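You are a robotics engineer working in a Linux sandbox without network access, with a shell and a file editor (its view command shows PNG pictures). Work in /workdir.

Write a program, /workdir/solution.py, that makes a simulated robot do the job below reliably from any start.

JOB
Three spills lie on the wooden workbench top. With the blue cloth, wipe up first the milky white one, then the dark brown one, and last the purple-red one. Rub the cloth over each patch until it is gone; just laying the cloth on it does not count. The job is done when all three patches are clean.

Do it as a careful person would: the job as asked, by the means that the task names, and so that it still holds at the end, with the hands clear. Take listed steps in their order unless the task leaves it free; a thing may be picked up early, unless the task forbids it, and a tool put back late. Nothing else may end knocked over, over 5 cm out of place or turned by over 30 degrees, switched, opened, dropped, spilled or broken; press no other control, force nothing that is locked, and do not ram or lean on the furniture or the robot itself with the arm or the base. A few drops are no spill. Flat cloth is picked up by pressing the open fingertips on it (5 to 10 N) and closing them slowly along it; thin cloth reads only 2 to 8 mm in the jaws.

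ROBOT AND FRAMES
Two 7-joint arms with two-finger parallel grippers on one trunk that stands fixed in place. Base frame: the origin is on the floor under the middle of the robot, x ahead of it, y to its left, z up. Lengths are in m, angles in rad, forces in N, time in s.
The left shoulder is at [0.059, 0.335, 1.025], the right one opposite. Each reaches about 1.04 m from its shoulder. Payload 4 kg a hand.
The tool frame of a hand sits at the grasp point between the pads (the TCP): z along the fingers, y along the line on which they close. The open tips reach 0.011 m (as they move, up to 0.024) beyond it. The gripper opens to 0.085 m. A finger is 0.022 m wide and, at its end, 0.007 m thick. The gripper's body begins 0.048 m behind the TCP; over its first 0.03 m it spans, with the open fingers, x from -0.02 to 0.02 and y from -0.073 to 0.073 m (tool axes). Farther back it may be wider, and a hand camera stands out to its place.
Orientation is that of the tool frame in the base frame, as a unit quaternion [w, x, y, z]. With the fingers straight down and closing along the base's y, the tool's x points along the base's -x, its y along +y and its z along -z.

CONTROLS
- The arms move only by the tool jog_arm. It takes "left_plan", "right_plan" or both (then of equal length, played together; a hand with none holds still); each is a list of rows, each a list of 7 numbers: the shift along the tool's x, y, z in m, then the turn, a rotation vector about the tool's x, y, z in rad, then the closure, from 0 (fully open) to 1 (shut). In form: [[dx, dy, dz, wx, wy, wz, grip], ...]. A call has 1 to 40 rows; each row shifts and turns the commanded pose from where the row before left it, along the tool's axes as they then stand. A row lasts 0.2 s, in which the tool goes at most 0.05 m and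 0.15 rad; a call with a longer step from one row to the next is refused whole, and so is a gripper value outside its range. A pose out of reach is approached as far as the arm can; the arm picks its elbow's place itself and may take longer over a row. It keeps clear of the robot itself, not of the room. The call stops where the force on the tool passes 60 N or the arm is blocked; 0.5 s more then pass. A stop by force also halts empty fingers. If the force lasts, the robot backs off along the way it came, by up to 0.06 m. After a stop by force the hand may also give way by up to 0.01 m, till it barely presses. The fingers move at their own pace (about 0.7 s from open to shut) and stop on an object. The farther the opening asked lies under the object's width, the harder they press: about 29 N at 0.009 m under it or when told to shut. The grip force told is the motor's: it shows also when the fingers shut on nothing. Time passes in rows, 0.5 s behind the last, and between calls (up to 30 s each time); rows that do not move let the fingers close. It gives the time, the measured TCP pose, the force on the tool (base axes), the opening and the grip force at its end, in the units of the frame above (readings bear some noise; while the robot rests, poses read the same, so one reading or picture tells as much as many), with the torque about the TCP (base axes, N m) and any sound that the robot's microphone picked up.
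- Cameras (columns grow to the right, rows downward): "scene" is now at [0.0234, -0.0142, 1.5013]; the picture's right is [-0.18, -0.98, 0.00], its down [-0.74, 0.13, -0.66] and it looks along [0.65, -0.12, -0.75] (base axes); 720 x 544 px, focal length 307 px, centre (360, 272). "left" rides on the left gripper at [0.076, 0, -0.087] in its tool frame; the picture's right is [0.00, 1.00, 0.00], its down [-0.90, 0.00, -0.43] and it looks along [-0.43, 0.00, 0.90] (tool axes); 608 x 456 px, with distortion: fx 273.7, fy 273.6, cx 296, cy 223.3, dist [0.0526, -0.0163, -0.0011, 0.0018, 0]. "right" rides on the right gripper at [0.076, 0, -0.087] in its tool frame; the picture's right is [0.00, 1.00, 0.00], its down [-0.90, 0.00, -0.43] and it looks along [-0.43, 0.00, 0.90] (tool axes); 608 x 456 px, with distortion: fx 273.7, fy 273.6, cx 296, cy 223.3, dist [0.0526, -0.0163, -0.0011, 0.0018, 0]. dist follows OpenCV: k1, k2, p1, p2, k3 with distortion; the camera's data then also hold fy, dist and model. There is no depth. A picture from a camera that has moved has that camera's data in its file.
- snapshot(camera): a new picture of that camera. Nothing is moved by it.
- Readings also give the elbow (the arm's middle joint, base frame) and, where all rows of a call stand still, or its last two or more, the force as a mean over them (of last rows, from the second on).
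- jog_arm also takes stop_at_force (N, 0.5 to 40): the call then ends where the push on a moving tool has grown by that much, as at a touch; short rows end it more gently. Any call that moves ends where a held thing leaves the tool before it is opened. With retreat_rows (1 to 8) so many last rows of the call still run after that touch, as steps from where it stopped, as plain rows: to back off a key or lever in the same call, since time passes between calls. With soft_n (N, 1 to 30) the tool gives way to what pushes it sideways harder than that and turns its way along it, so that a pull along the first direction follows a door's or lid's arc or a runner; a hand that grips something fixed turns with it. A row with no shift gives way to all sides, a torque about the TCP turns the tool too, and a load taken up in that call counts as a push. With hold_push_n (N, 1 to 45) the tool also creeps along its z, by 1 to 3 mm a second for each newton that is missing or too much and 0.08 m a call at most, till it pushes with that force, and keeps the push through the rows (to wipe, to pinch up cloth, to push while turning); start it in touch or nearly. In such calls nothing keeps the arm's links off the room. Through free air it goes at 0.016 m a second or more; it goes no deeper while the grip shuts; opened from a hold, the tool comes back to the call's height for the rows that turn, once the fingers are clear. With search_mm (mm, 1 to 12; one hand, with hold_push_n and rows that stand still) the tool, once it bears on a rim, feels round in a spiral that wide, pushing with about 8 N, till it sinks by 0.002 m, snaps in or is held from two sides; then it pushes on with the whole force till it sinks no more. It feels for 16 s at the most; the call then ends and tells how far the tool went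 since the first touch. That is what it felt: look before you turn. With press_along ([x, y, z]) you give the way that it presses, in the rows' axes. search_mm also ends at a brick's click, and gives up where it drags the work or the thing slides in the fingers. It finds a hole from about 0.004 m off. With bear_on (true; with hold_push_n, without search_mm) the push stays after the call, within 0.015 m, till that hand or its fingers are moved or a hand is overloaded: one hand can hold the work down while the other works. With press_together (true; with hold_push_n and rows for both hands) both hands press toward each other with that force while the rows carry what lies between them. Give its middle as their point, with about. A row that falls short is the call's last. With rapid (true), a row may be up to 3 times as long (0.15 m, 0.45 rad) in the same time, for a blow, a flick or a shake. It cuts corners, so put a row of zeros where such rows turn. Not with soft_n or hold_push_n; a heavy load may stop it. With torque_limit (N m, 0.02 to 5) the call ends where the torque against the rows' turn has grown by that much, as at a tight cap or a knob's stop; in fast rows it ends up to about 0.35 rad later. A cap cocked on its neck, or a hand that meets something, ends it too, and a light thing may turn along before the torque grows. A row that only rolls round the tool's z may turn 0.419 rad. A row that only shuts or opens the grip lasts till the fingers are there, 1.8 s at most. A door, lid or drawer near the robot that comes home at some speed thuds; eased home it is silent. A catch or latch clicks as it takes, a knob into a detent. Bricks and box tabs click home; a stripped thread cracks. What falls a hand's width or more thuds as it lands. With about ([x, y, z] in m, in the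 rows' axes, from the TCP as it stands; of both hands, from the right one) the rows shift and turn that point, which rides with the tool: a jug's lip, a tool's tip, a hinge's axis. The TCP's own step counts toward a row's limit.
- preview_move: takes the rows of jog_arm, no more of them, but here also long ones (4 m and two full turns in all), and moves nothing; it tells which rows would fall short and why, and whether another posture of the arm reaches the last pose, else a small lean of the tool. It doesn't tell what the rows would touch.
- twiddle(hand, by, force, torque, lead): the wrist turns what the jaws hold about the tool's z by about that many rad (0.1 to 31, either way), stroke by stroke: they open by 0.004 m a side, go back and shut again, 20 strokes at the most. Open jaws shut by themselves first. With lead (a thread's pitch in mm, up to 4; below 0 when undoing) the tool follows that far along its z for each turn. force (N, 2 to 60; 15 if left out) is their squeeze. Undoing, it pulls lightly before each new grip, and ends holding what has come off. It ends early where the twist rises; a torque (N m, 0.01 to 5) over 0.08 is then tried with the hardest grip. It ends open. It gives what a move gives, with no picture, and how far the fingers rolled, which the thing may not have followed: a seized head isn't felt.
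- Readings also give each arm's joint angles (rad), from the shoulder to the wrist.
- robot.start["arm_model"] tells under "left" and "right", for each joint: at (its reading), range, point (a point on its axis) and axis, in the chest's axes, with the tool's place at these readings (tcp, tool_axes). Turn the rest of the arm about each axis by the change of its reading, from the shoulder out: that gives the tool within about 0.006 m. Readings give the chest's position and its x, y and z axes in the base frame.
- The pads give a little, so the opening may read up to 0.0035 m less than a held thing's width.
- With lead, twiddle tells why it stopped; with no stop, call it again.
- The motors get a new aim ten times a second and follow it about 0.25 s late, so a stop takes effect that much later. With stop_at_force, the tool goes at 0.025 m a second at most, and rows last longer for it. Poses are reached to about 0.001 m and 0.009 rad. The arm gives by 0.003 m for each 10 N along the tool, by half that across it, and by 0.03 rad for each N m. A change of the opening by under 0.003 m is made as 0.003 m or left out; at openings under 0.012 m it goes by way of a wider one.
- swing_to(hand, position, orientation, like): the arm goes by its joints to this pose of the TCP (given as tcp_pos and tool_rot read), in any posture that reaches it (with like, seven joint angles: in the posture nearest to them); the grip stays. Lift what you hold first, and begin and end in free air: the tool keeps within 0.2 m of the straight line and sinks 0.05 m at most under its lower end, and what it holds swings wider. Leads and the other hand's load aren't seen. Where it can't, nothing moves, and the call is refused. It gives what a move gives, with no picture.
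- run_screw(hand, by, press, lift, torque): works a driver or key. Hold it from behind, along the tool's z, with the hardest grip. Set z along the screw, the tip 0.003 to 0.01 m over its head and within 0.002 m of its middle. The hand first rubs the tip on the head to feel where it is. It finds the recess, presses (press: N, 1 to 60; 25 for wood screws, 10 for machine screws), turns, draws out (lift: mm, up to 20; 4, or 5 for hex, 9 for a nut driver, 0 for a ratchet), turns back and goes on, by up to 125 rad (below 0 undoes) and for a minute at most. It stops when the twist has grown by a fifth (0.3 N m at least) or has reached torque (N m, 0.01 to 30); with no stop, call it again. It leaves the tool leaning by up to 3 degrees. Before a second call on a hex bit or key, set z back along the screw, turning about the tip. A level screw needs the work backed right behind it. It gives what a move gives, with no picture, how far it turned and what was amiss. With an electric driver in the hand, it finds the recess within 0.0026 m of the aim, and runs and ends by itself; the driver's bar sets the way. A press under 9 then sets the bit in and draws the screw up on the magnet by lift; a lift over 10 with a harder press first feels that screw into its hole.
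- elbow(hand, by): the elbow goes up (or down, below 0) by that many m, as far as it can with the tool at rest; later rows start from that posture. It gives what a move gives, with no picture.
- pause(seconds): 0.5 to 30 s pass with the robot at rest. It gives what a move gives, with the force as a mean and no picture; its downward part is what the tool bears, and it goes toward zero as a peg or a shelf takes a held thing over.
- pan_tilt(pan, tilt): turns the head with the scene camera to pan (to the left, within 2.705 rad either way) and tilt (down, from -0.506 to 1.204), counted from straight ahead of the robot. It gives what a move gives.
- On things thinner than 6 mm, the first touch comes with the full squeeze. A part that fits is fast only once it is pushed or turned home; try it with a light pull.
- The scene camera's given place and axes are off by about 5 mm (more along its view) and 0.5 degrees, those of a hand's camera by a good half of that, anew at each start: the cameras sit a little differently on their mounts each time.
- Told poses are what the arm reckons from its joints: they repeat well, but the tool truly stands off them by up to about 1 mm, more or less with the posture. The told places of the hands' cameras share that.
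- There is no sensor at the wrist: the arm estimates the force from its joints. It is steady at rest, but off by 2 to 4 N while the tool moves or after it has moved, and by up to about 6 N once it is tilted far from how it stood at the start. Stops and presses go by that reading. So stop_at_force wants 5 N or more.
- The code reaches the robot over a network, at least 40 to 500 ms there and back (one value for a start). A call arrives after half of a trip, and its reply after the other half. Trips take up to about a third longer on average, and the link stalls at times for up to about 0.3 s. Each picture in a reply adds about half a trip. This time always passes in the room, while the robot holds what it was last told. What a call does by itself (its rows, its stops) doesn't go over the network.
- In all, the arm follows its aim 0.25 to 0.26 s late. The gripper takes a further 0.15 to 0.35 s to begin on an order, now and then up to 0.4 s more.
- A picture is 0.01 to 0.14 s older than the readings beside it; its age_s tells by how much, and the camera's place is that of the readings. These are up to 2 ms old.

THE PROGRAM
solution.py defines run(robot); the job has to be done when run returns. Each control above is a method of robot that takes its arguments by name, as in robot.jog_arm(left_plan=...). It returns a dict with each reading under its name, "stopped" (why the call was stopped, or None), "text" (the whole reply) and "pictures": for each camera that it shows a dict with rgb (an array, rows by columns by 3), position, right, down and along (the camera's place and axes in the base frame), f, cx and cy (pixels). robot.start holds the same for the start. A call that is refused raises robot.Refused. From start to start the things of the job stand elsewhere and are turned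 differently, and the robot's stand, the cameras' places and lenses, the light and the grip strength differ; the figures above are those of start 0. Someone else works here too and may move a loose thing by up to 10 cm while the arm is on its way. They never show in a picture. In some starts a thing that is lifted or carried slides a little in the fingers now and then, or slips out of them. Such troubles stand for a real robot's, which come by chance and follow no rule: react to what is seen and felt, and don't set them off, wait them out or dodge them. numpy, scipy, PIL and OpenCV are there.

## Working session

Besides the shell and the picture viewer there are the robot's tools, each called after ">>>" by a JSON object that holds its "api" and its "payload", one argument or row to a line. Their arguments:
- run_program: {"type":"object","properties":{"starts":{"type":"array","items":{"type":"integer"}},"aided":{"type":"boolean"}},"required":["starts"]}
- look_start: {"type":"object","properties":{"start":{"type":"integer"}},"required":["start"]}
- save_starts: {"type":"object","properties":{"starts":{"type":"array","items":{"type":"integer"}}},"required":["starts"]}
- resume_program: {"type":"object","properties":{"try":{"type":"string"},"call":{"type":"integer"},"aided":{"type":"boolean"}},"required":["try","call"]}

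Start 0 reads:
t: 0.0
left_tcp_pos: [0.4292, 0.167, 1.0939]
left_tool_rot: [0.0, 0.0, 1.0, 0.0]
left_ft_force: [0.0, 0.0, 0.0]
left_wrist_torque: [0.0, 0.0, 0.0]
left_gripper_width: 0.0852
left_gripper_force: 0.1
left_joint angles: [-0.229, 0.335, -0.911, 1.435, 0.264, 1.501, 2.466]
left_elbow: [0.188, 0.3679, 1.424]
right_tcp_pos: [0.4397, -0.1363, 1.0778]
right_tool_rot: [0.001, 0.001, 1.0, 0.002]
right_ft_force: [0.0, 0.0, 0.0]
right_wrist_torque: [0.0, 0.0, 0.0]
right_gripper_width: 0.0852
right_gripper_force: 0.0
right_joint angles: [-0.021, 0.353, -0.71, 1.415, 0.227, 1.454, 2.456]
right_elbow: [0.201, -0.34, 1.421]
chest position: [0.0, -0.0001, 1.0247]
chest axes: [[1.0, 0.0, 0.0], [0.0, 1.0, 0.0], [0.0, 0.0, 1.0]]
head pan, tilt: [-0.178, 0.846]
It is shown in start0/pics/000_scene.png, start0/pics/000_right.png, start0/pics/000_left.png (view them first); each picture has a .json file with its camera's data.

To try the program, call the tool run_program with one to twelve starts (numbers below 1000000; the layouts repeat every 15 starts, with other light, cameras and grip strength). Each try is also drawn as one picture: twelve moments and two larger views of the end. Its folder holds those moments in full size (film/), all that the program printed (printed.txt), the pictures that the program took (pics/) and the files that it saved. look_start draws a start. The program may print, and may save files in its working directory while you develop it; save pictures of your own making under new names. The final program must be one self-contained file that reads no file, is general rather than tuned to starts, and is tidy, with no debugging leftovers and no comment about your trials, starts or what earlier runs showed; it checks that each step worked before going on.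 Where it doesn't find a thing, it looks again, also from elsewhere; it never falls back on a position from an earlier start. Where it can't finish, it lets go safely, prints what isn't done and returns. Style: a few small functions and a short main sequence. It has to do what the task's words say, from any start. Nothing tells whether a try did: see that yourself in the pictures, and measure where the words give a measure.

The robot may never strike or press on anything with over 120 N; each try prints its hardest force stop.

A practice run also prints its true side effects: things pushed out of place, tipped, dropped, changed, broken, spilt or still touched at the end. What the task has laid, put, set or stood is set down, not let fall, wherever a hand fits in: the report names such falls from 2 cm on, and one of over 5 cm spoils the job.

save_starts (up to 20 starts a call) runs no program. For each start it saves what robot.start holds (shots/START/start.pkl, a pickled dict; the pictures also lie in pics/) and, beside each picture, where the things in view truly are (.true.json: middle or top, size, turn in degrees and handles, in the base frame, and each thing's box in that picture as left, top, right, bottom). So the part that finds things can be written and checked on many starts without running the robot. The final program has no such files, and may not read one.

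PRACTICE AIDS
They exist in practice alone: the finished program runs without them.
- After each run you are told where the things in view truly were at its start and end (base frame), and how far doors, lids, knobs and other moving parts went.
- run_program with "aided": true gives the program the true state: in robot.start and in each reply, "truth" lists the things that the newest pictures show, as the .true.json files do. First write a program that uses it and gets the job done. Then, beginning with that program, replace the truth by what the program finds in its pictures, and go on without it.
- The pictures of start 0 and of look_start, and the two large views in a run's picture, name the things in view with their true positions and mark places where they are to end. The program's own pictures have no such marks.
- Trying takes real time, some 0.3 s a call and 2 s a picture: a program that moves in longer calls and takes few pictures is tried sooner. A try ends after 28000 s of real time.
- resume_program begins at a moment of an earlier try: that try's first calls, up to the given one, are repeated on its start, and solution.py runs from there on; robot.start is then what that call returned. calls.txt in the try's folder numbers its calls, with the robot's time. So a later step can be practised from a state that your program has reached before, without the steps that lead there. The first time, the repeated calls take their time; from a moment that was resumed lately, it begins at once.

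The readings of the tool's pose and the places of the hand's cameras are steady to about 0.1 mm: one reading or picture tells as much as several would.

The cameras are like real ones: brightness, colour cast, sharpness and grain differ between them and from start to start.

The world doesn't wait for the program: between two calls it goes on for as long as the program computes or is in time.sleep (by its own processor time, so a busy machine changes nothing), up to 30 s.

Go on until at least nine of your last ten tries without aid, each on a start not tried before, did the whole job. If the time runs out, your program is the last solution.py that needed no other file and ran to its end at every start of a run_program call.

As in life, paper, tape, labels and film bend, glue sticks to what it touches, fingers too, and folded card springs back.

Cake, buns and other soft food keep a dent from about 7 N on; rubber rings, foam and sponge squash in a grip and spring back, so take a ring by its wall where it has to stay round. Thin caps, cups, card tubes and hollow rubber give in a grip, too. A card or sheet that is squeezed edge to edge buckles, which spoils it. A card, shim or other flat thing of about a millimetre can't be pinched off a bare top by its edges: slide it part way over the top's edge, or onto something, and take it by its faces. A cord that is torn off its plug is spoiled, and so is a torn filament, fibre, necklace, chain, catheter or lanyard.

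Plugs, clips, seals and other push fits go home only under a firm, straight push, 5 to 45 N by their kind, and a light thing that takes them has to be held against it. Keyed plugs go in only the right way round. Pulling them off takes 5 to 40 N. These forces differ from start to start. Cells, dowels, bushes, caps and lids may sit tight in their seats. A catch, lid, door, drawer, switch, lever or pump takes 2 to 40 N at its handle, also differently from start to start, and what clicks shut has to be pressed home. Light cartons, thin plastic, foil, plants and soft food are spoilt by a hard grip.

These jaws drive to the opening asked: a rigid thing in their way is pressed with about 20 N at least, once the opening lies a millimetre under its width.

```bash
cd /workdir; ls -laR . | head -50; cat start0/pics/*.json
```

```text
.:
total 16
drwxr-xr-x  4 agent agent 4096 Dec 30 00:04 .
drwxr-xr-x 22 root  root  4096 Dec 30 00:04 ..
drwxr-xr-x  2 agent agent 4096 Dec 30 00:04 pics
drwxr-xr-x  3 agent agent 4096 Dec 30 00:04 start0

./pics:
total 8
drwxr-xr-x 2 agent agent 4096 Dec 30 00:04 .
drwxr-xr-x 4 agent agent 4096 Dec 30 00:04 ..

./start0:
total 12
drwxr-xr-x 3 agent agent 4096 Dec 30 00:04 .
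drwxr-xr-x 4 agent agent 4096 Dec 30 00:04 ..
drwxr-xr-x 2 agent agent 4096 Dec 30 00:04 pics

./start0/pics:
total 1332
drwxr-xr-x 2 agent agent   4096 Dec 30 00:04 .
drwxr-xr-x 3 agent agent   4096 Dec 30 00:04 ..
-rw-r--r-- 1 agent agent    271 Jan  1  1970 000_left.json
-rw-r--r-- 1 agent agent 380511 Jan  1  1970 000_left.png
-rw-r--r-- 1 agent agent    275 Jan  1  1970 000_right.json
-rw-r--r-- 1 agent agent 332530 Jan  1  1970 000_right.png
-rw-r--r-- 1 agent agent    199 Jan  1  1970 000_scene.json
-rw-r--r-- 1 agent agent 624617 Jan  1  1970 000_scene.png
{"position": [0.3527, 0.1669, 1.1807], "right": [0.0008, 1.0, 0.0012], "down": [0.9024, -0.0012, 0.431], "along": [0.431, 0.0007, -0.9024], "f": 273.7, "cx": 296.0, "cy": 223.3, "fy": 273.6, "dist": [0.0526, -0.0163, -0.0011, 0.0018, 0], "model": "radial", "age_s": 0.04}{"position": [0.3634, -0.1363, 1.1649], "right": [0.0023, 1.0, 0.0031], "down": [0.9015, -0.0035, 0.4327], "along": [0.4327, 0.0019, -0.9015], "f": 273.7, "cx": 296.0, "cy": 223.3, "fy": 273.6, "dist": [0.0526, -0.0163, -0.0011, 0.0018, 0], "model": "radial", "age_s": 0.051}{"position": [0.0234, -0.0142, 1.5013], "right": [-0.1766, -0.9843, 0.0], "down": [-0.7377, 0.1324, -0.662], "along": [0.6516, -0.1169, -0.7495], "f": 307.1, "cx": 360.0, "cy": 272.0, "age_s": 0.035}
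```

View /workdir/start0/pics/000_scene.png

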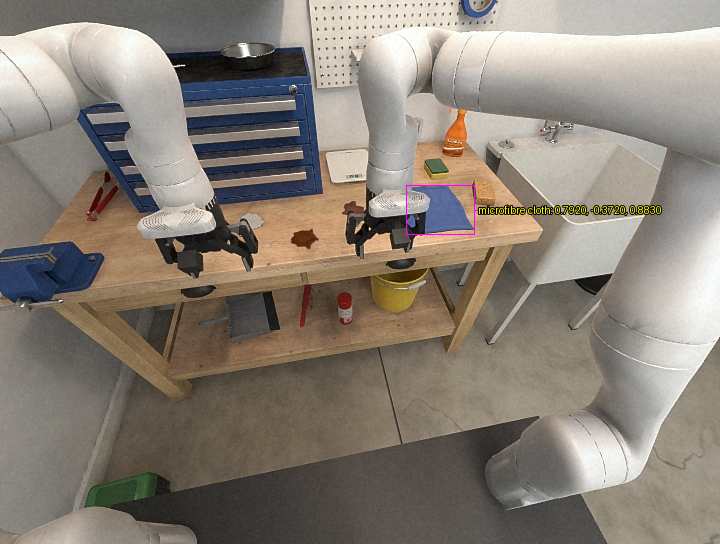

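View /workdir/start0/pics/000_right.png

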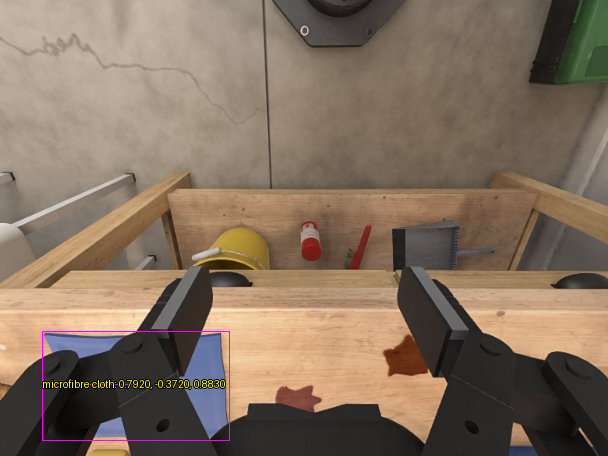

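View /workdir/start0/pics/000_left.png

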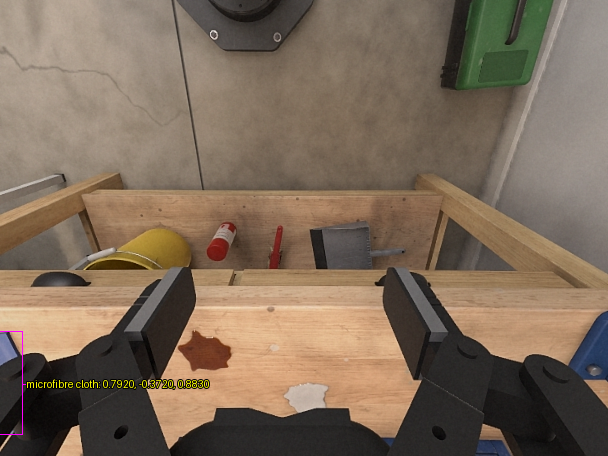

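>>> {"api": "save_starts", "payload": {
  "starts": [0,1,2,3,4,5,6,7,8,9,10,11,12,13,14,15,16,17,18,19]
}}

```text
shots/0: start.pkl, pics/000_scene.true.json, pics/000_right.true.json, pics/000_left.true.json
shots/1: start.pkl, pics/000_scene.true.json, pics/000_right.true.json, pics/000_left.true.json
shots/2: start.pkl, pics/000_scene.true.json, pics/000_right.true.json, pics/000_left.true.json
shots/3: start.pkl, pics/000_scene.true.json, pics/000_right.true.json, pics/000_left.true.json
shots/4: start.pkl, pics/000_scene.true.json, pics/000_right.true.json, pics/000_left.true.json
shots/5: start.pkl, pics/000_scene.true.json, pics/000_right.true.json, pics/000_left.true.json
shots/6: start.pkl, pics/000_scene.true.json, pics/000_right.true.json, pics/000_left.true.json
shots/7: start.pkl, pics/000_scene.true.json, pics/000_right.true.json, pics/000_left.true.json
shots/8: start.pkl, pics/000_scene.true.json, pics/000_right.true.json, pics/000_left.true.json
shots/9: start.pkl, pics/000_scene.true.json, pics/000_right.true.json, pics/000_left.true.json
shots/10: start.pkl, pics/000_scene.true.json, pics/000_right.true.json, pics/000_left.true.json
shots/11: start.pkl, pics/000_scene.true.json, pics/000_right.true.json, pics/000_left.true.json
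shots/12: start.pkl, pics/000_scene.true.json, pics/000_right.true.json, pics/000_left.true.json
shots/13: start.pkl, pics/000_scene.true.json, pics/000_right.true.json, pics/000_left.true.json
shots/14: start.pkl, pics/000_scene.true.json, pics/000_right.true.json, pics/000_left.true.json
shots/15: start.pkl, pics/000_scene.true.json, pics/000_right.true.json, pics/000_left.true.json
shots/16: start.pkl, pics/000_scene.true.json, pics/000_right.true.json, pics/000_left.true.json
shots/17: start.pkl, pics/000_scene.true.json, pics/000_right.true.json, pics/000_left.true.json
shots/18: start.pkl, pics/000_scene.true.json, pics/000_right.true.json, pics/000_left.true.json
shots/19: start.pkl, pics/000_scene.true.json, pics/000_right.true.json, pics/000_left.true.json
```

```bash
cd /workdir; ls -R shots/0; for i in 0 1 2; do cat shots/$i/pics/000_scene.true.json; echo; done; python3 -c "
import pickle
d=pickle.load(open('shots/0/start.pkl','rb'))
for k,v in d.items():
    if k=='pictures':
        for c,p in v.items(): print(c,{a:(b if a!='rgb' else b.shape) for a,b in p.items()})
    else: print(k,repr(v))
"; nproc; free -g; python3 -c "import cv2,scipy,numpy,sys; print(cv2.__version__,scipy.__version__,numpy.__version__,sys.version)"; pip list 2>/dev/null
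```

```text
shots/0:
pics
start.pkl

shots/0/pics:
000_left.json
000_left.png
000_left.true.json
000_right.json
000_right.png
000_right.true.json
000_scene.json
000_scene.png
000_scene.true.json
{"time_s": 0.0, "things": [{"name": "microfibre cloth", "centre": [0.792, -0.372, 0.883], "corners": [[0.911, -0.253, 0.883], [0.669, -0.246, 0.883], [0.665, -0.485, 0.883], [0.906, -0.492, 0.883]], "top_z": 0.885, "own_corners": [[0.669, -0.246, 0.883], [0.665, -0.485, 0.883], [0.906, -0.492, 0.883], [0.911, -0.253, 0.883]], "lies_open": 1.0, "box": [406, 185, 474, 234]}]}
{"time_s": 0.0, "things": [{"name": "microfibre cloth", "centre": [0.742, -0.372, 0.883], "corners": [[0.861, -0.253, 0.883], [0.619, -0.246, 0.883], [0.615, -0.485, 0.883], [0.856, -0.492, 0.883]], "top_z": 0.885, "own_corners": [[0.619, -0.246, 0.883], [0.615, -0.485, 0.883], [0.856, -0.492, 0.883], [0.861, -0.253, 0.883]], "lies_open": 1.0, "box": [352, 239, 441, 303]}]}
{"time_s": 0.0, "things": [{"name": "microfibre cloth", "centre": [0.692, -0.372, 0.883], "corners": [[0.811, -0.253, 0.883], [0.569, -0.246, 0.883], [0.565, -0.485, 0.883], [0.806, -0.492, 0.883]], "top_z": 0.885, "own_corners": [[0.569, -0.246, 0.883], [0.565, -0.485, 0.883], [0.806, -0.492, 0.883], [0.811, -0.253, 0.883]], "lies_open": 1.0, "box": [356, 251, 436, 310]}]}
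stopped None
text 't: 0.0\nleft_tcp_pos: [0.4292, 0.167, 1.0939]\nleft_tool_rot: [0.0, 0.0, 1.0, 0.0]\nleft_ft_force: [0.0, 0.0, 0.0]\nleft_wrist_torque: [0.0, 0.0, 0.0]\nleft_gripper_width: 0.0852\nleft_gripper_force: 0.1\nleft_joint angles: [-0.229, 0.335, -0.911, 1.435, 0.264, 1.501, 2.466]\nleft_elbow: [0.188, 0.3679, 1.424]\nright_tcp_pos: [0.4397, -0.1363, 1.0778]\nright_tool_rot: [0.001, 0.001, 1.0, 0.002]\nright_ft_force: [0.0, 0.0, 0.0]\nright_wrist_torque: [0.0, 0.0, 0.0]\nright_gripper_width: 0.0852\nright_gripper_force: 0.0\nright_joint angles: [-0.021, 0.353, -0.71, 1.415, 0.227, 1.454, 2.456]\nright_elbow: [0.201, -0.34, 1.421]\nchest position: [0.0, -0.0001, 1.0247]\nchest axes: [[1.0, 0.0, 0.0], [0.0, 1.0, 0.0], [0.0, 0.0, 1.0]]\nhead pan, tilt: [-0.178, 0.846]'
t 0.0
left_tcp_pos [0.4292, 0.167, 1.0939]
left_tool_rot [0.0, 0.0, 1.0, 0.0]
left_ft_force [0.0, 0.0, 0.0]
left_wrist_torque [0.0, 0.0, 0.0]
left_gripper_width 0.0852
left_gripper_force 0.1
left_joint angles [-0.229, 0.335, -0.911, 1.435, 0.264, 1.501, 2.466]
left_elbow [0.188, 0.3679, 1.424]
right_tcp_pos [0.4397, -0.1363, 1.0778]
right_tool_rot [0.001, 0.001, 1.0, 0.002]
right_ft_force [0.0, 0.0, 0.0]
right_wrist_torque [0.0, 0.0, 0.0]
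right_gripper_width 0.0852
right_gripper_force 0.0
right_joint angles [-0.021, 0.353, -0.71, 1.415, 0.227, 1.454, 2.456]
right_elbow [0.201, -0.34, 1.421]
chest position [0.0, -0.0001, 1.0247]
chest axes [[1.0, 0.0, 0.0], [0.0, 1.0, 0.0], [0.0, 0.0, 1.0]]
head pan, tilt [-0.178, 0.846]
scene {'position': array([ 0.0234, -0.0142,  1.5013]), 'right': array([-0.1766, -0.9843,  0.    ]), 'down': array([-0.7377,  0.1324, -0.662 ]), 'along': array([ 0.6516, -0.1169, -0.7495]), 'f': 307.1, 'cx': 360.0, 'cy': 272.0, 'age_s': 0.035, 'rgb': (544, 720, 3)}
right {'position': array([ 0.3634, -0.1363,  1.1649]), 'right': array([0.0023, 1.    , 0.0031]), 'down': array([ 0.9015, -0.0035,  0.4327]), 'along': array([ 0.4327,  0.0019, -0.9015]), 'f': 273.7, 'cx': 296.0, 'cy': 223.3, 'fy': 273.6, 'dist': array([ 0.0526, -0.0163, -0.0011,  0.0018,  0.    ]), 'model': 'radial', 'age_s': 0.051, 'rgb': (456, 608, 3)}
left {'position': array([0.3527, 0.1669, 1.1807]), 'right': array([8.0e-04, 1.0e+00, 1.2e-03]), 'down': array([ 0.9024, -0.0012,  0.431 ]), 'along': array([ 4.310e-01,  7.000e-04, -9.024e-01]), 'f': 273.7, 'cx': 296.0, 'cy': 223.3, 'fy': 273.6, 'dist': array([ 0.0526, -0.0163, -0.0011,  0.0018,  0.    ]), 'model': 'radial', 'age_s': 0.04, 'rgb': (456, 608, 3)}
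arm_model {'left': {'at': [-0.22846, 0.33475, -0.91193, 1.43414, 0.26389, 1.50029, 2.4665], 'range': [[-3.05433, 3.05433], [-2.19911, 2.19911], [-3.05433, 3.05433], [0.03491, 2.53073], [-3.05433, 3.05433], [-2.04204, 2.04204], [-3.05433, 3.05433]], 'point': [[0.06, 0.33, -0.1284], [0.0588, 0.3352, 0.0], [0.1247, 0.3571, 0.1987], [0.1882, 0.3679, 0.3991], [0.3469, 0.2331, 0.386], [0.4293, 0.167, 0.3785], [0.4292, 0.1669, 0.2111]], 'axis': [[0.0, 0.0, -1.0], [-0.2265, 0.974, 0.0], [0.32, 0.0744, 0.9445], [0.5887, 0.7655, -0.2598], [0.779, -0.623, -0.0706], [0.6246, 0.7809, 0.0003], [0.0001, 0.0004, -1.0]], 'slides': [False, False, False, False, False, False, False], 'tcp': [0.4292, 0.167, 0.069], 'tool_axes': [[-1.0, -0.0004, -0.0001], [-0.0004, 1.0, 0.0004], [0.0001, 0.0004, -1.0]]}, 'right': {'at': [-0.02042, 0.35168, -0.70965, 1.41511, 0.22724, 1.45438, 2.45638], 'range': [[-3.05433, 3.05433], [-2.19911, 2.19911], [-3.05433, 3.05433], [0.03491, 2.53073], [-3.05433, 3.05433], [-2.04204, 2.04204], [-3.05433, 3.05433]], 'point': [[0.06, -0.33, -0.1284], [0.0599, -0.3354, 0.0], [0.1322, -0.3432, 0.1975], [0.2009, -0.3398, 0.3964], [0.3576, -0.204, 0.3744], [0.4391, -0.1373, 0.3625], [0.4393, -0.1367, 0.195]], 'axis': [[0.0, 0.0, 1.0], [0.0205, 0.9998, 0.0], [-0.3445, 0.0071, -0.9388], [-0.596, 0.771, 0.2245], [-0.77, -0.628, 0.1126], [-0.632, 0.775, 0.0007], [-0.0023, -0.0027, 1.0]], 'slides': [False, False, False, False, False, False, False], 'tcp': [0.4396, -0.1363, 0.053], 'tool_axes': [[-1.0, 0.0011, -0.0023], [0.0011, 1.0, 0.0028], [0.0023, 0.0027, -1.0]]}}
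2
               total        used        free      shared  buff/cache   available
Mem:               3           0           3           0           0           3
Swap:              0           0           0
4.12.0 1.16.1 2.3.5 3.13.15 (main, Aug  5 2026, 12:25:43) [GCC 15.3.0]
```

```bash
cd /workdir; mkdir -p dev; cat > dev/mont.py <<'E'
import pickle,cv2,numpy as np
for g in range(4):
    ims=[]
    for i in range(g*4,g*4+4):
        d=pickle.load(open(f'shots/{i}/start.pkl','rb'))
        im=d['pictures']['scene']['rgb'][:,:,::-1].copy()
        cv2.putText(im,str(i),(10,30),0,1,(0,255,0),2)
        ims.append(im)
    cv2.imwrite(f'dev/m{g}.png',np.vstack([np.hstack(ims[:2]),np.hstack(ims[2:])]))
E
python3 dev/mont.py
```

```text
(no output)
```

View /workdir/dev/m0.png

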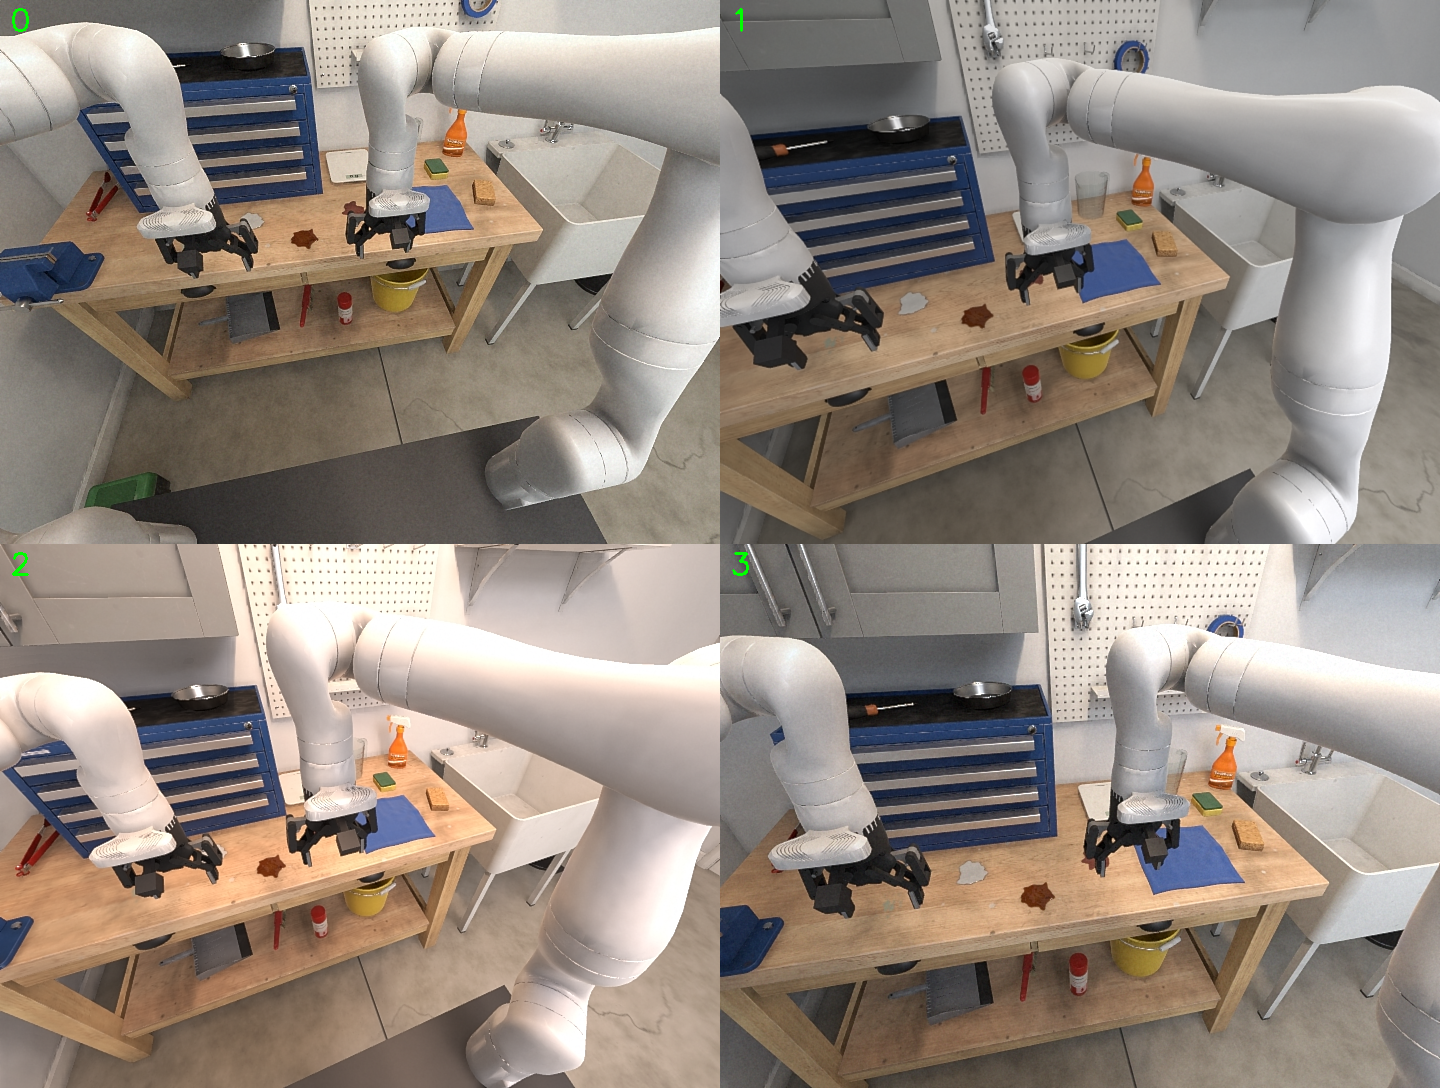

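View /workdir/dev/m1.png

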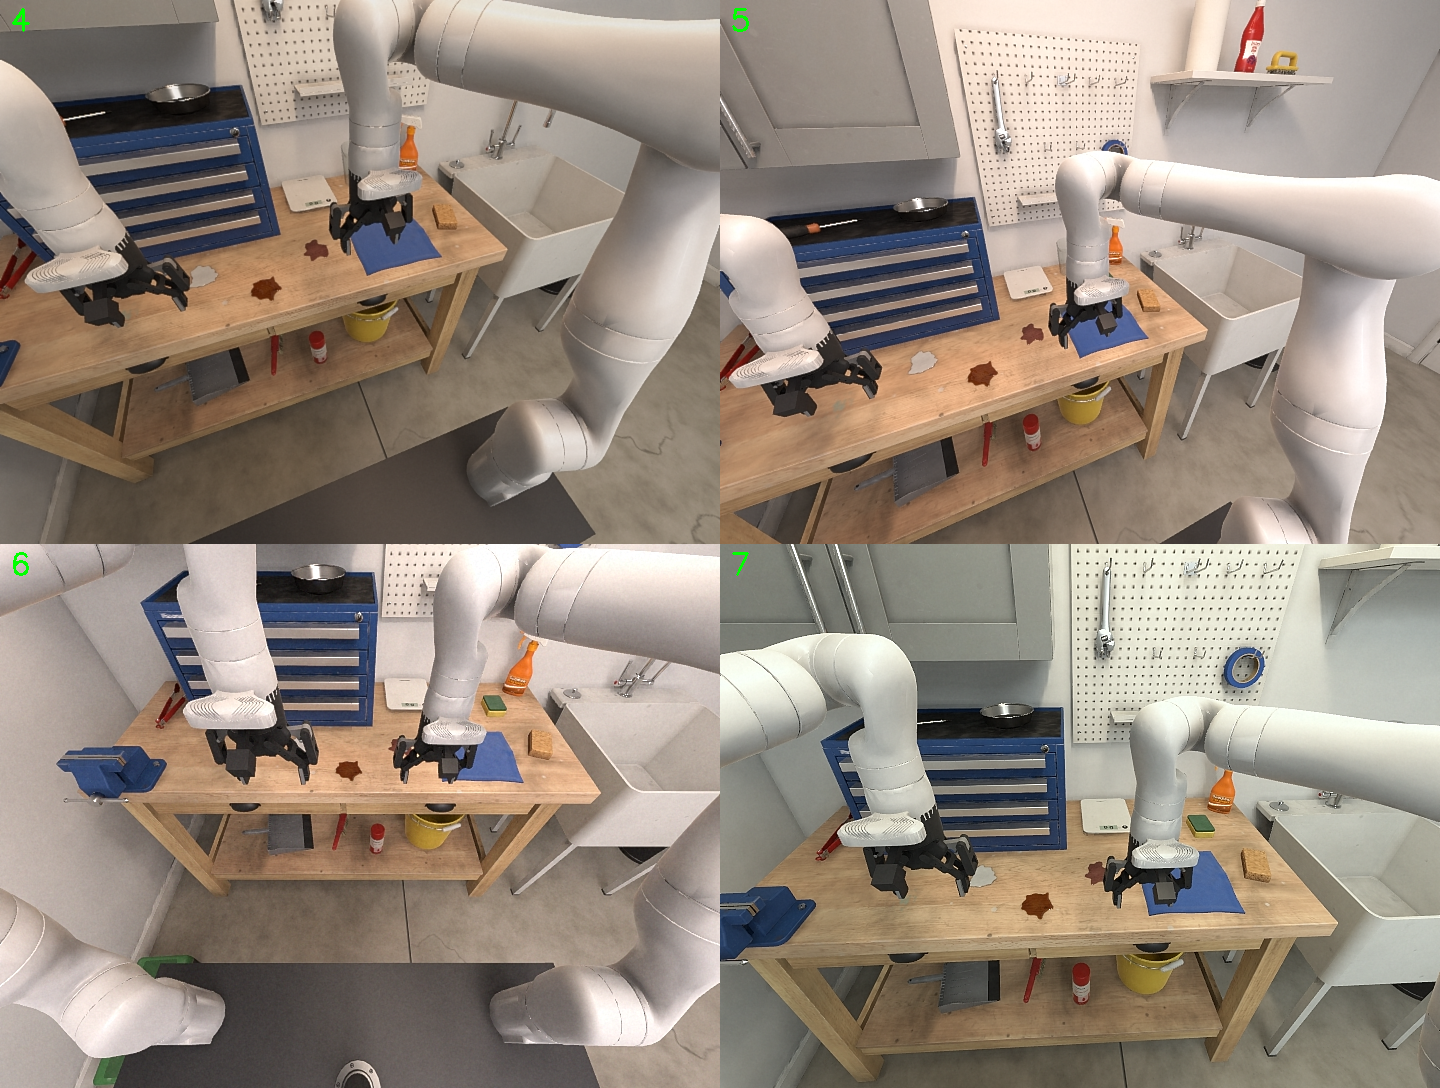

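View /workdir/dev/m2.png

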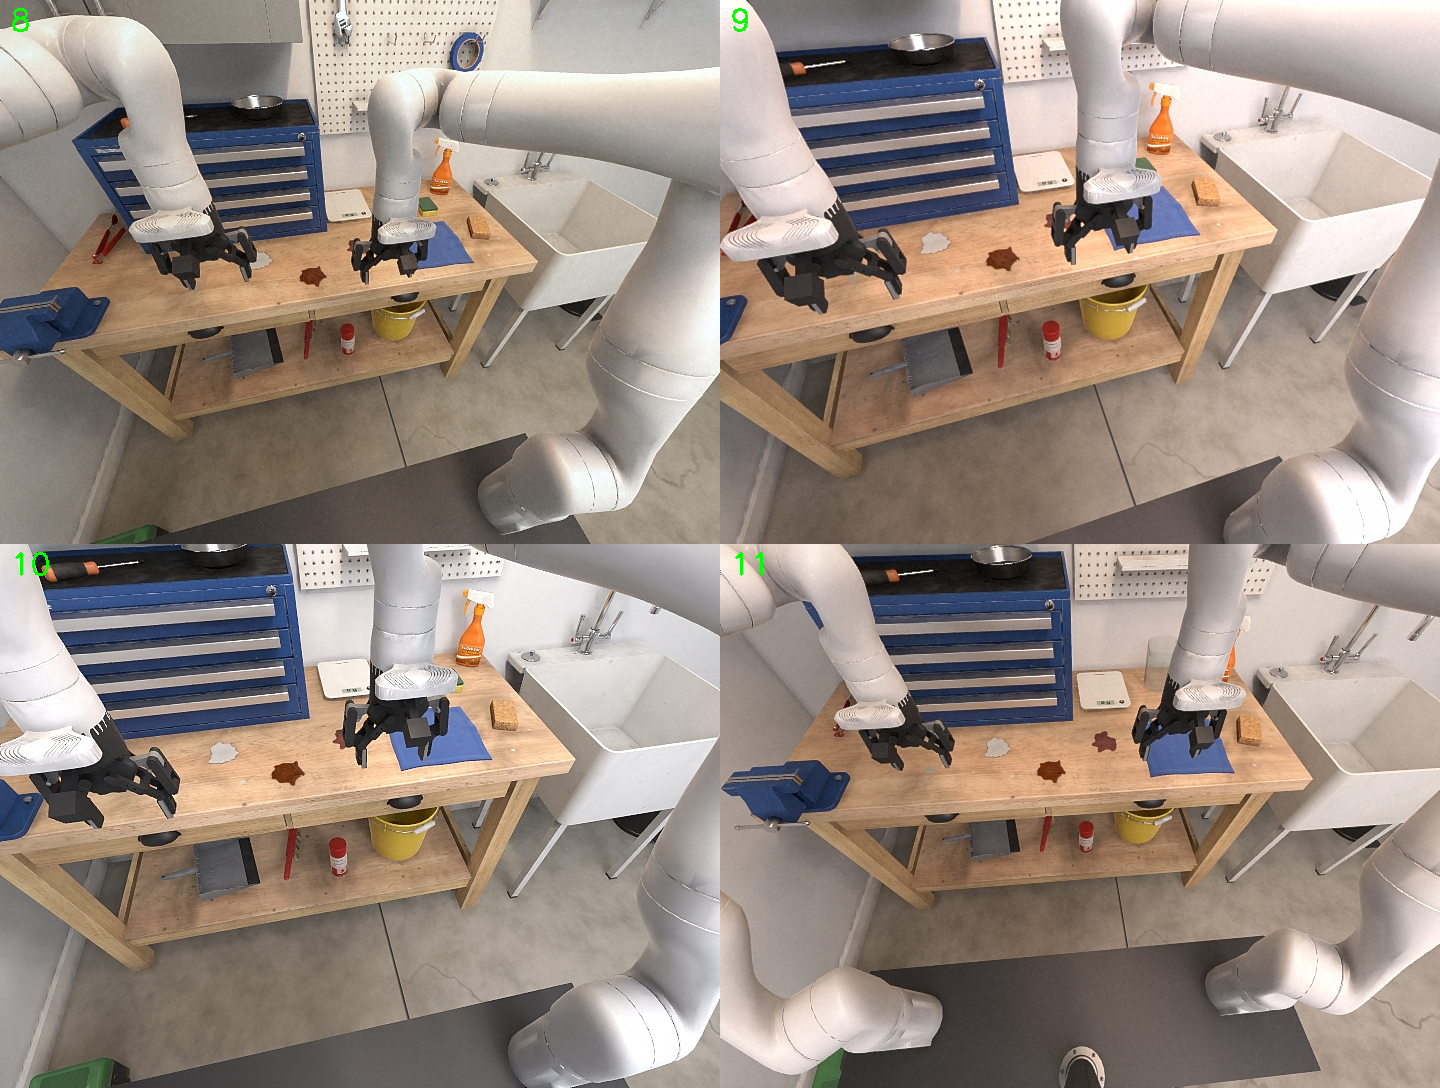

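View /workdir/dev/m3.png

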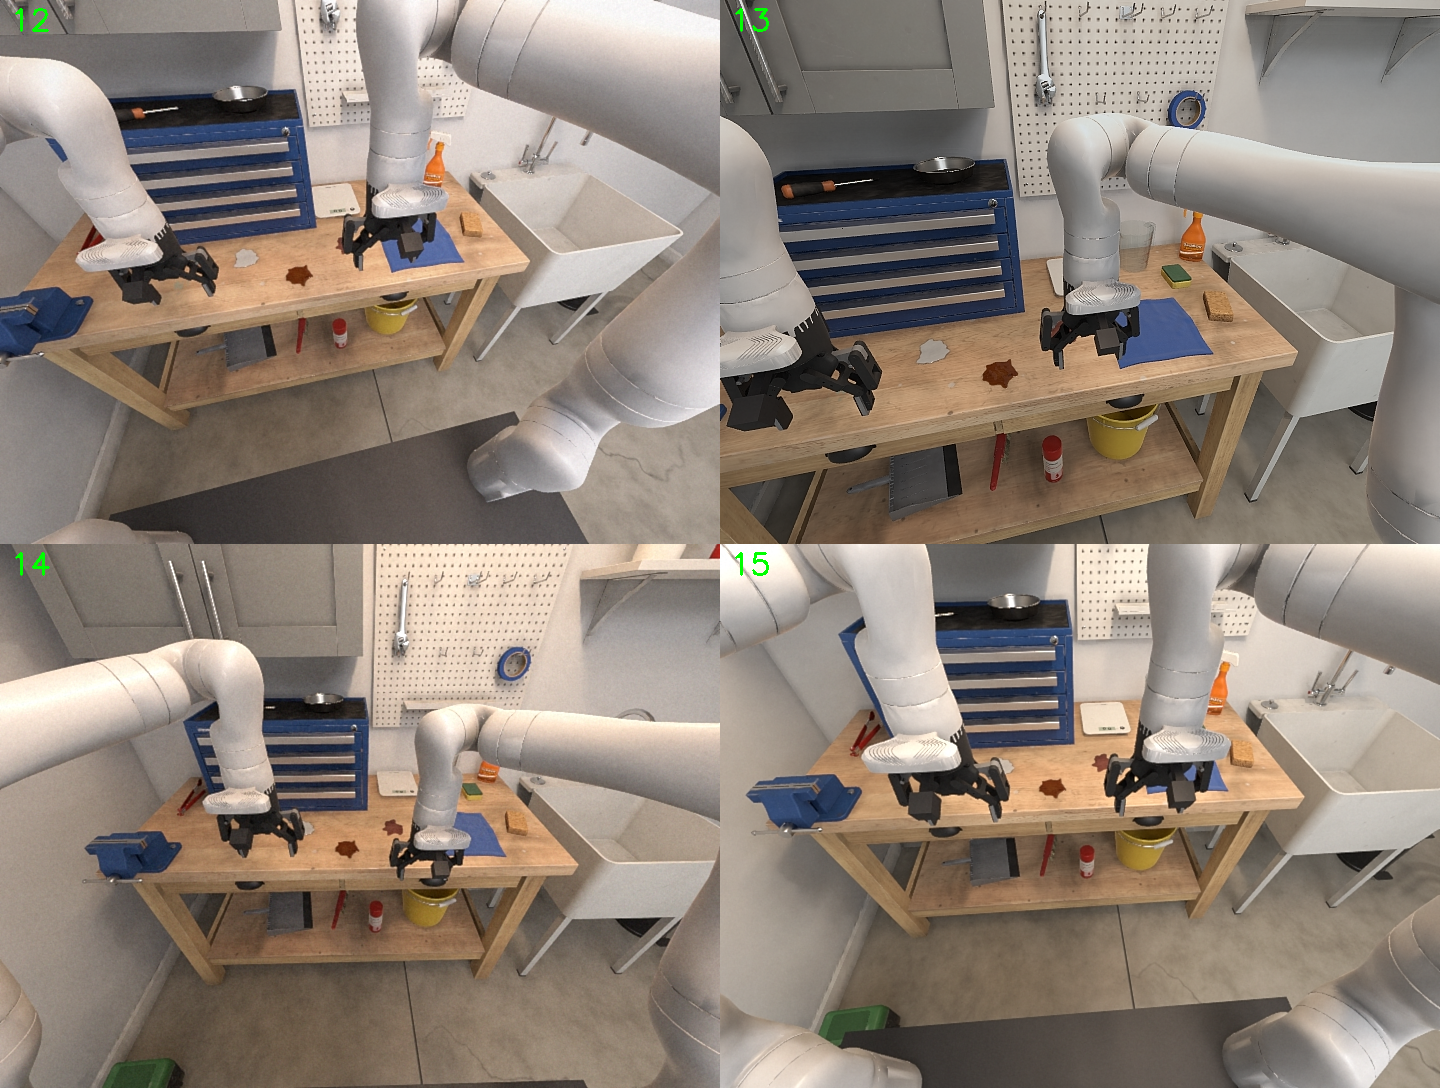

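```bash
cd /workdir; python3 -c "
import pickle,json
for i in range(20):
    d=pickle.load(open(f'shots/{i}/start.pkl','rb'))
    t=json.load(open(f'shots/{i}/pics/000_scene.true.json'))['things']
    s=d['pictures']['scene']
    print(i,[(x['name'][:5],x['centre'],x['corners'][0]) for x in t],d['left_tcp_pos'],d['right_tcp_pos'],d['chest position'],s['position'],s['f'],s.get('dist'),d['head pan, tilt'],d['pictures']['right']['f'],d['pictures']['right']['rgb'].shape, s['rgb'].shape)
"
```

```text
0 [('micro', [0.792, -0.372, 0.883], [0.911, -0.253, 0.883])] [0.4292, 0.167, 1.0939] [0.4397, -0.1363, 1.0778] [0.0, -0.0001, 1.0247] [ 0.0234 -0.0142  1.5013] 307.1 None [-0.178, 0.846] 273.7 (456, 608, 3) (544, 720, 3)
1 [('micro', [0.742, -0.372, 0.883], [0.861, -0.253, 0.883])] [0.4141, 0.2001, 1.1339] [0.4423, -0.1257, 1.1204] [0.0002, 0.0002, 1.025] [ 0.0268 -0.0296  1.5143] 328.1 None [-0.342, 0.693] 273.7 (456, 608, 3) (544, 720, 3)
2 [('micro', [0.692, -0.372, 0.883], [0.811, -0.253, 0.883])] [0.4319, 0.1578, 1.0951] [0.3611, -0.1058, 1.153] [0.0002, 0.0002, 1.0247] [ 0.0272 -0.0296  1.515 ] 280.1 None [-0.34, 0.684] 273.7 (456, 608, 3) (544, 720, 3)
3 [('micro', [0.692, -0.422, 0.883], [0.811, -0.303, 0.883])] [0.4138, 0.2012, 1.1313] [0.427, -0.1709, 1.1297] [-0.0, 0.0, 1.025] [ 0.0333 -0.0176  1.5217] 351.4 None [-0.195, 0.611] 273.7 (456, 608, 3) (544, 720, 3)
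4 [('micro', [0.692, -0.372, 0.883], [0.811, -0.253, 0.883])] [0.4186, 0.1908, 1.1081] [0.418, -0.1908, 1.1419] [-0.0, -0.0001, 1.0247] [ 0.0221 -0.0286  1.5053] 302.7 None [-0.351, 0.798] 273.7 (456, 608, 3) (544, 720, 3)Traceback (most recent call last):
  File "<string>", line 7, in <module>
    print(i,[(x['name'][:5],x['centre'],x['corners'][0]) for x in t],d['left_tcp_pos'],d['right_tcp_pos'],d['chest position'],s['position'],s['f'],s.get('dist'),d['head pan, tilt'],d['pictures']['right']['f'],d['pictures']['right']['rgb'].shape, s['rgb'].shape)
                                        ~^^^^^^^^^^^
KeyError: 'corners'
```

>>> {"api": "look_start", "payload": {
  "start": 5
}}

```text
t: 0.0
left_tcp_pos: [0.4817, 0.2513, 1.0736]
left_tool_rot: [0.0, 0.0, 1.0, 0.0]
left_ft_force: [0.0, 0.0, 0.0]
left_wrist_torque: [0.0, 0.0, 0.0]
left_gripper_width: 0.0853
left_gripper_force: 0.1
left_joint angles: [-0.492, 0.475, -1.084, 1.408, 0.417, 1.504, 2.571]
left_elbow: [0.2209, 0.4262, 1.401]
right_tcp_pos: [0.4146, -0.1993, 1.1285]
right_tool_rot: [0.001, 0.0, 1.0, 0.0]
right_ft_force: [0.0, 0.0, 0.0]
right_wrist_torque: [0.0, 0.0, 0.0]
right_gripper_width: 0.0853
right_gripper_force: 0.1
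right_joint angles: [-0.442, 0.298, -1.091, 1.405, 0.264, 1.593, 2.517]
right_elbow: [0.1628, -0.388, 1.429]
chest position: [-0.0002, -0.0, 1.0248]
chest axes: [[1.0, 0.0, 0.0], [0.0, 1.0, 0.0], [0.0, 0.0, 1.0]]
head pan, tilt: [-0.368, 0.538]
pictures: runs/002_start5/pics/000_scene.png, runs/002_start5/pics/000_right.png, runs/002_start5/pics/000_left.png
```

```bash
cd /workdir; python3 -c "
import pickle,json
for i in range(20):
    d=pickle.load(open(f'shots/{i}/start.pkl','rb'))
    t=json.load(open(f'shots/{i}/pics/000_scene.true.json'))['things']
    s=d['pictures']['scene']
    print(i,[(x['name'][:5],x.get('centre'),x.get('corners',[0])[0]) for x in t],d['left_tcp_pos'],d['right_tcp_pos'],s['position'],s['f'],s.get('dist'),d['head pan, tilt'],d['pictures']['right']['f'])
"; cat shots/5/pics/000_scene.true.json
```

```text
0 [('micro', [0.792, -0.372, 0.883], [0.911, -0.253, 0.883])] [0.4292, 0.167, 1.0939] [0.4397, -0.1363, 1.0778] [ 0.0234 -0.0142  1.5013] 307.1 None [-0.178, 0.846] 273.7
1 [('micro', [0.742, -0.372, 0.883], [0.861, -0.253, 0.883])] [0.4141, 0.2001, 1.1339] [0.4423, -0.1257, 1.1204] [ 0.0268 -0.0296  1.5143] 328.1 None [-0.342, 0.693] 273.7
2 [('micro', [0.692, -0.372, 0.883], [0.811, -0.253, 0.883])] [0.4319, 0.1578, 1.0951] [0.3611, -0.1058, 1.153] [ 0.0272 -0.0296  1.515 ] 280.1 None [-0.34, 0.684] 273.7
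3 [('micro', [0.692, -0.422, 0.883], [0.811, -0.303, 0.883])] [0.4138, 0.2012, 1.1313] [0.427, -0.1709, 1.1297] [ 0.0333 -0.0176  1.5217] 351.4 None [-0.195, 0.611] 273.7
4 [('micro', [0.692, -0.372, 0.883], [0.811, -0.253, 0.883])] [0.4186, 0.1908, 1.1081] [0.418, -0.1908, 1.1419] [ 0.0221 -0.0286  1.5053] 302.7 None [-0.351, 0.798] 273.7
5 [('micro', [0.692, -0.372, 0.883], [0.811, -0.253, 0.883]), ('secon', [0.914, 0.25, 1.091], 0), ('third', [0.914, 0.25, 1.021], 0), ('top t', [0.914, 0.25, 1.16], 0), ('left ', [0.758, 0.373, 0.741], 0), ('botto', [0.91, 0.25, 0.939], 0)] [0.4817, 0.2513, 1.0736] [0.4146, -0.1993, 1.1285] [ 0.0309 -0.0336  1.5284] 276.4 None [-0.368, 0.538] 273.7
6 [('micro', [0.742, -0.372, 0.883], [0.861, -0.253, 0.883])] [0.352, 0.1333, 1.1674] [0.4381, -0.1401, 1.0804] [2.0400e-02 1.0000e-04 1.4953e+00] 288.7 None [0.002, 0.922] 273.7
7 [('micro', [0.692, -0.322, 0.883], [0.811, -0.203, 0.883])] [0.4097, 0.2078, 1.1541] [0.4388, -0.135, 1.0813] [ 0.0361 -0.0044  1.5253] 327.7 None [-0.049, 0.571] 273.7
8 [('micro', [0.742, -0.422, 0.883], [0.861, -0.303, 0.883])] [0.4368, 0.1434, 1.1355] [0.4272, -0.1697, 1.0875] [ 0.0264 -0.0194  1.5078] 284.2 None [-0.23, 0.766] 273.7
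9 [('micro', [0.792, -0.422, 0.883], [0.911, -0.303, 0.883])] [0.4254, 0.1749, 1.1252] [0.4271, -0.1699, 1.1219] [ 0.0247 -0.0227  1.5064] 366.5 None [-0.274, 0.785] 273.7
10 [('micro', [0.792, -0.372, 0.883], [0.911, -0.253, 0.883])] [0.4025, 0.2215, 1.1259] [0.4358, -0.1475, 1.139] [ 0.0227 -0.0156  1.5006] 369.0 None [-0.195, 0.855] 273.7
11 [('micro', [0.692, -0.372, 0.883], [0.811, -0.253, 0.883]), ('vice ', [0.533, 0.67, 0.95], 0), ('vice ', [0.458, 0.67, 0.926], 0), ('secon', [0.914, 0.25, 1.091], 0), ('third', [0.914, 0.25, 1.021], 0)] [0.4706, 0.272, 1.0784] [0.4131, -0.2008, 1.1225] [ 0.0189 -0.006   1.4921] 301.2 None [-0.08, 0.953] 273.7
12 [('micro', [0.692, -0.372, 0.883], [0.811, -0.253, 0.883])] [0.4047, 0.2203, 1.1025] [0.3481, -0.1424, 1.1699] [ 0.0243 -0.0171  1.5034] 279.7 None [-0.211, 0.82] 273.7
13 [('micro', [0.742, -0.372, 0.883], [0.861, -0.253, 0.883])] [0.4018, 0.2235, 1.139] [0.4425, -0.1258, 1.1194] [ 0.0348 -0.0202  1.5279] 366.3 None [-0.218, 0.543] 273.7
14 [('micro', [0.792, -0.372, 0.883], [0.911, -0.253, 0.883])] [0.4285, 0.1672, 1.1489] [0.4364, -0.1439, 1.0657] [ 3.4200e-02 -1.5000e-03  1.5195e+00] 277.1 None [-0.017, 0.634] 273.7
15 [('micro', [0.792, -0.372, 0.883], [0.911, -0.253, 0.883])] [0.3469, 0.1442, 1.1657] [0.35, -0.1383, 1.1618] [ 0.0261 -0.0057  1.5038] 313.4 None [-0.07, 0.817] 273.7
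16 [('micro', [0.742, -0.372, 0.883], [0.861, -0.253, 0.883])] [0.4296, 0.1639, 1.1507] [0.3471, -0.1451, 1.1708] [ 0.0261 -0.0132  1.5052] 324.5 None [-0.161, 0.798] 273.7
17 [('micro', [0.692, -0.372, 0.883], [0.811, -0.253, 0.883])] [0.4321, 0.1575, 1.1456] [0.4244, -0.1773, 1.1457] [ 0.0191 -0.019   1.4967] 355.4 None [-0.248, 0.904] 273.7
18 [('micro', [0.692, -0.422, 0.883], [0.811, -0.303, 0.883])] [0.4231, 0.1801, 1.0829] [0.4308, -0.1618, 1.1286] [ 0.0224 -0.0151  1.5   ] 330.3 None [-0.19, 0.862] 273.7
19 [('micro', [0.692, -0.372, 0.883], [0.811, -0.253, 0.883])] [0.4208, 0.1855, 1.1083] [0.4303, -0.1615, 1.1128] [ 0.0219 -0.0323  1.507 ] 274.6 None [-0.393, 0.777] 273.7
{"time_s": 0.0, "things": [{"name": "microfibre cloth", "centre": [0.692, -0.372, 0.883], "corners": [[0.811, -0.253, 0.883], [0.569, -0.246, 0.883], [0.565, -0.485, 0.883], [0.806, -0.492, 0.883]], "top_z": 0.885, "own_corners": [[0.569, -0.246, 0.883], [0.565, -0.485, 0.883], [0.806, -0.492, 0.883], [0.811, -0.253, 0.883]], "lies_open": 1.0, "box": [342, 301, 429, 359]}, {"name": "second tool chest drawer", "centre": [0.914, 0.25, 1.091], "handles": [[0.806, 0.25, 1.112]], "moves": "slides", "axis": [-1.0, 0.0, 0.0], "now": 0.0, "shut_open": [0.0, 0.215], "box": [82, 257, 264, 308]}, {"name": "third tool chest drawer", "centre": [0.914, 0.25, 1.021], "handles": [[0.806, 0.25, 1.042]], "moves": "slides", "axis": [-1.0, 0.0, 0.0], "now": 0.0, "shut_open": [0.0, 0.215], "box": [96, 277, 268, 327]}, {"name": "top tool chest drawer", "centre": [0.914, 0.25, 1.16], "handles": [[0.806, 0.25, 1.182]], "moves": "slides", "axis": [-1.0, 0.0, 0.0], "now": 0.0, "shut_open": [0.0, 0.215], "box": [4, 237, 260, 288]}, {"name": "left workbench drawer", "centre": [0.758, 0.373, 0.741], "handles": [[0.56, 0.373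, 0.764]], "moves": "slides", "axis": [-1.0, 0.0, 0.0], "now": 0.0, "shut_open": [0.0, 0.385], "box": [0, 416, 263, 517]}, {"name": "bottom tool chest drawer", "centre": [0.91, 0.25, 0.939], "handles": [[0.806, 0.25, 0.973]], "moves": "slides", "axis": [-1.0, 0.0, 0.0], "now": 0.0, "shut_open": [0.0, 0.215], "box": [110, 294, 272, 351]}]}
```

```bash
cd /workdir; cat > dev/geo.py <<'E'
import numpy as np, cv2
def project(p, P):
    d=P-np.asarray(p['position'])
    z=d@np.asarray(p['along']); x=d@np.asarray(p['right'])/z; y=d@np.asarray(p['down'])/z
    if p.get('dist') is not None:
        k1,k2,p1,p2,k3=p['dist']; r2=x*x+y*y
        g=1+k1*r2+k2*r2*r2+k3*r2**3
        bad=r2>3
        x,y=x*g+2*p1*x*y+p2*(r2+2*x*x), y*g+p1*(r2+2*y*y)+2*p2*x*y
        x=np.where(bad,99,x)
    x=np.where(z<0.01,99,x)
    return x*p['f']+p['cx'], y*p.get('fy',p['f'])+p['cy']
def ortho(p,z=0.881,x0=0.4,x1=1.2,y0=-0.8,y1=0.6,res=0.001):
    xs=np.arange(x1,x0,-res); ys=np.arange(y1,y0,-res)
    X,Y=np.meshgrid(xs,ys,indexing='ij')
    u,v=project(p,np.stack([X,Y,np.full_like(X,z)],-1))
    return cv2.remap(p['rgb'],u.astype('f4'),v.astype('f4'),cv2.INTER_CUBIC)
def grid(im,x1=1.2,y1=0.6,res=0.001):
    im=im.copy()
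    for x in np.arange(0,1.3,0.1):
        r=int(round((x1-x)/res)); 
        if 0<=r<im.shape[0]: im[r,::4]=(0,255,0); cv2.putText(im,'%.1f'%x,(0,r),0,.4,(0,255,0))
    for y in np.arange(-1,1,0.1):
        c=int(round((y1-y)/res))
        if 0<=c<im.shape[1]: im[::4,c]=(0,255,0); cv2.putText(im,'%.1f'%y,(c,12),0,.4,(0,255,0))
    return im
E
python3 -c "
import sys; sys.path.insert(0,'dev')
from geo import *
import pickle
d=pickle.load(open('shots/11/start.pkl','rb'))
cv2.imwrite('dev/o.png',grid(ortho(d['pictures']['scene']))[:,:,::-1])
"
```

```text
(no output)
```

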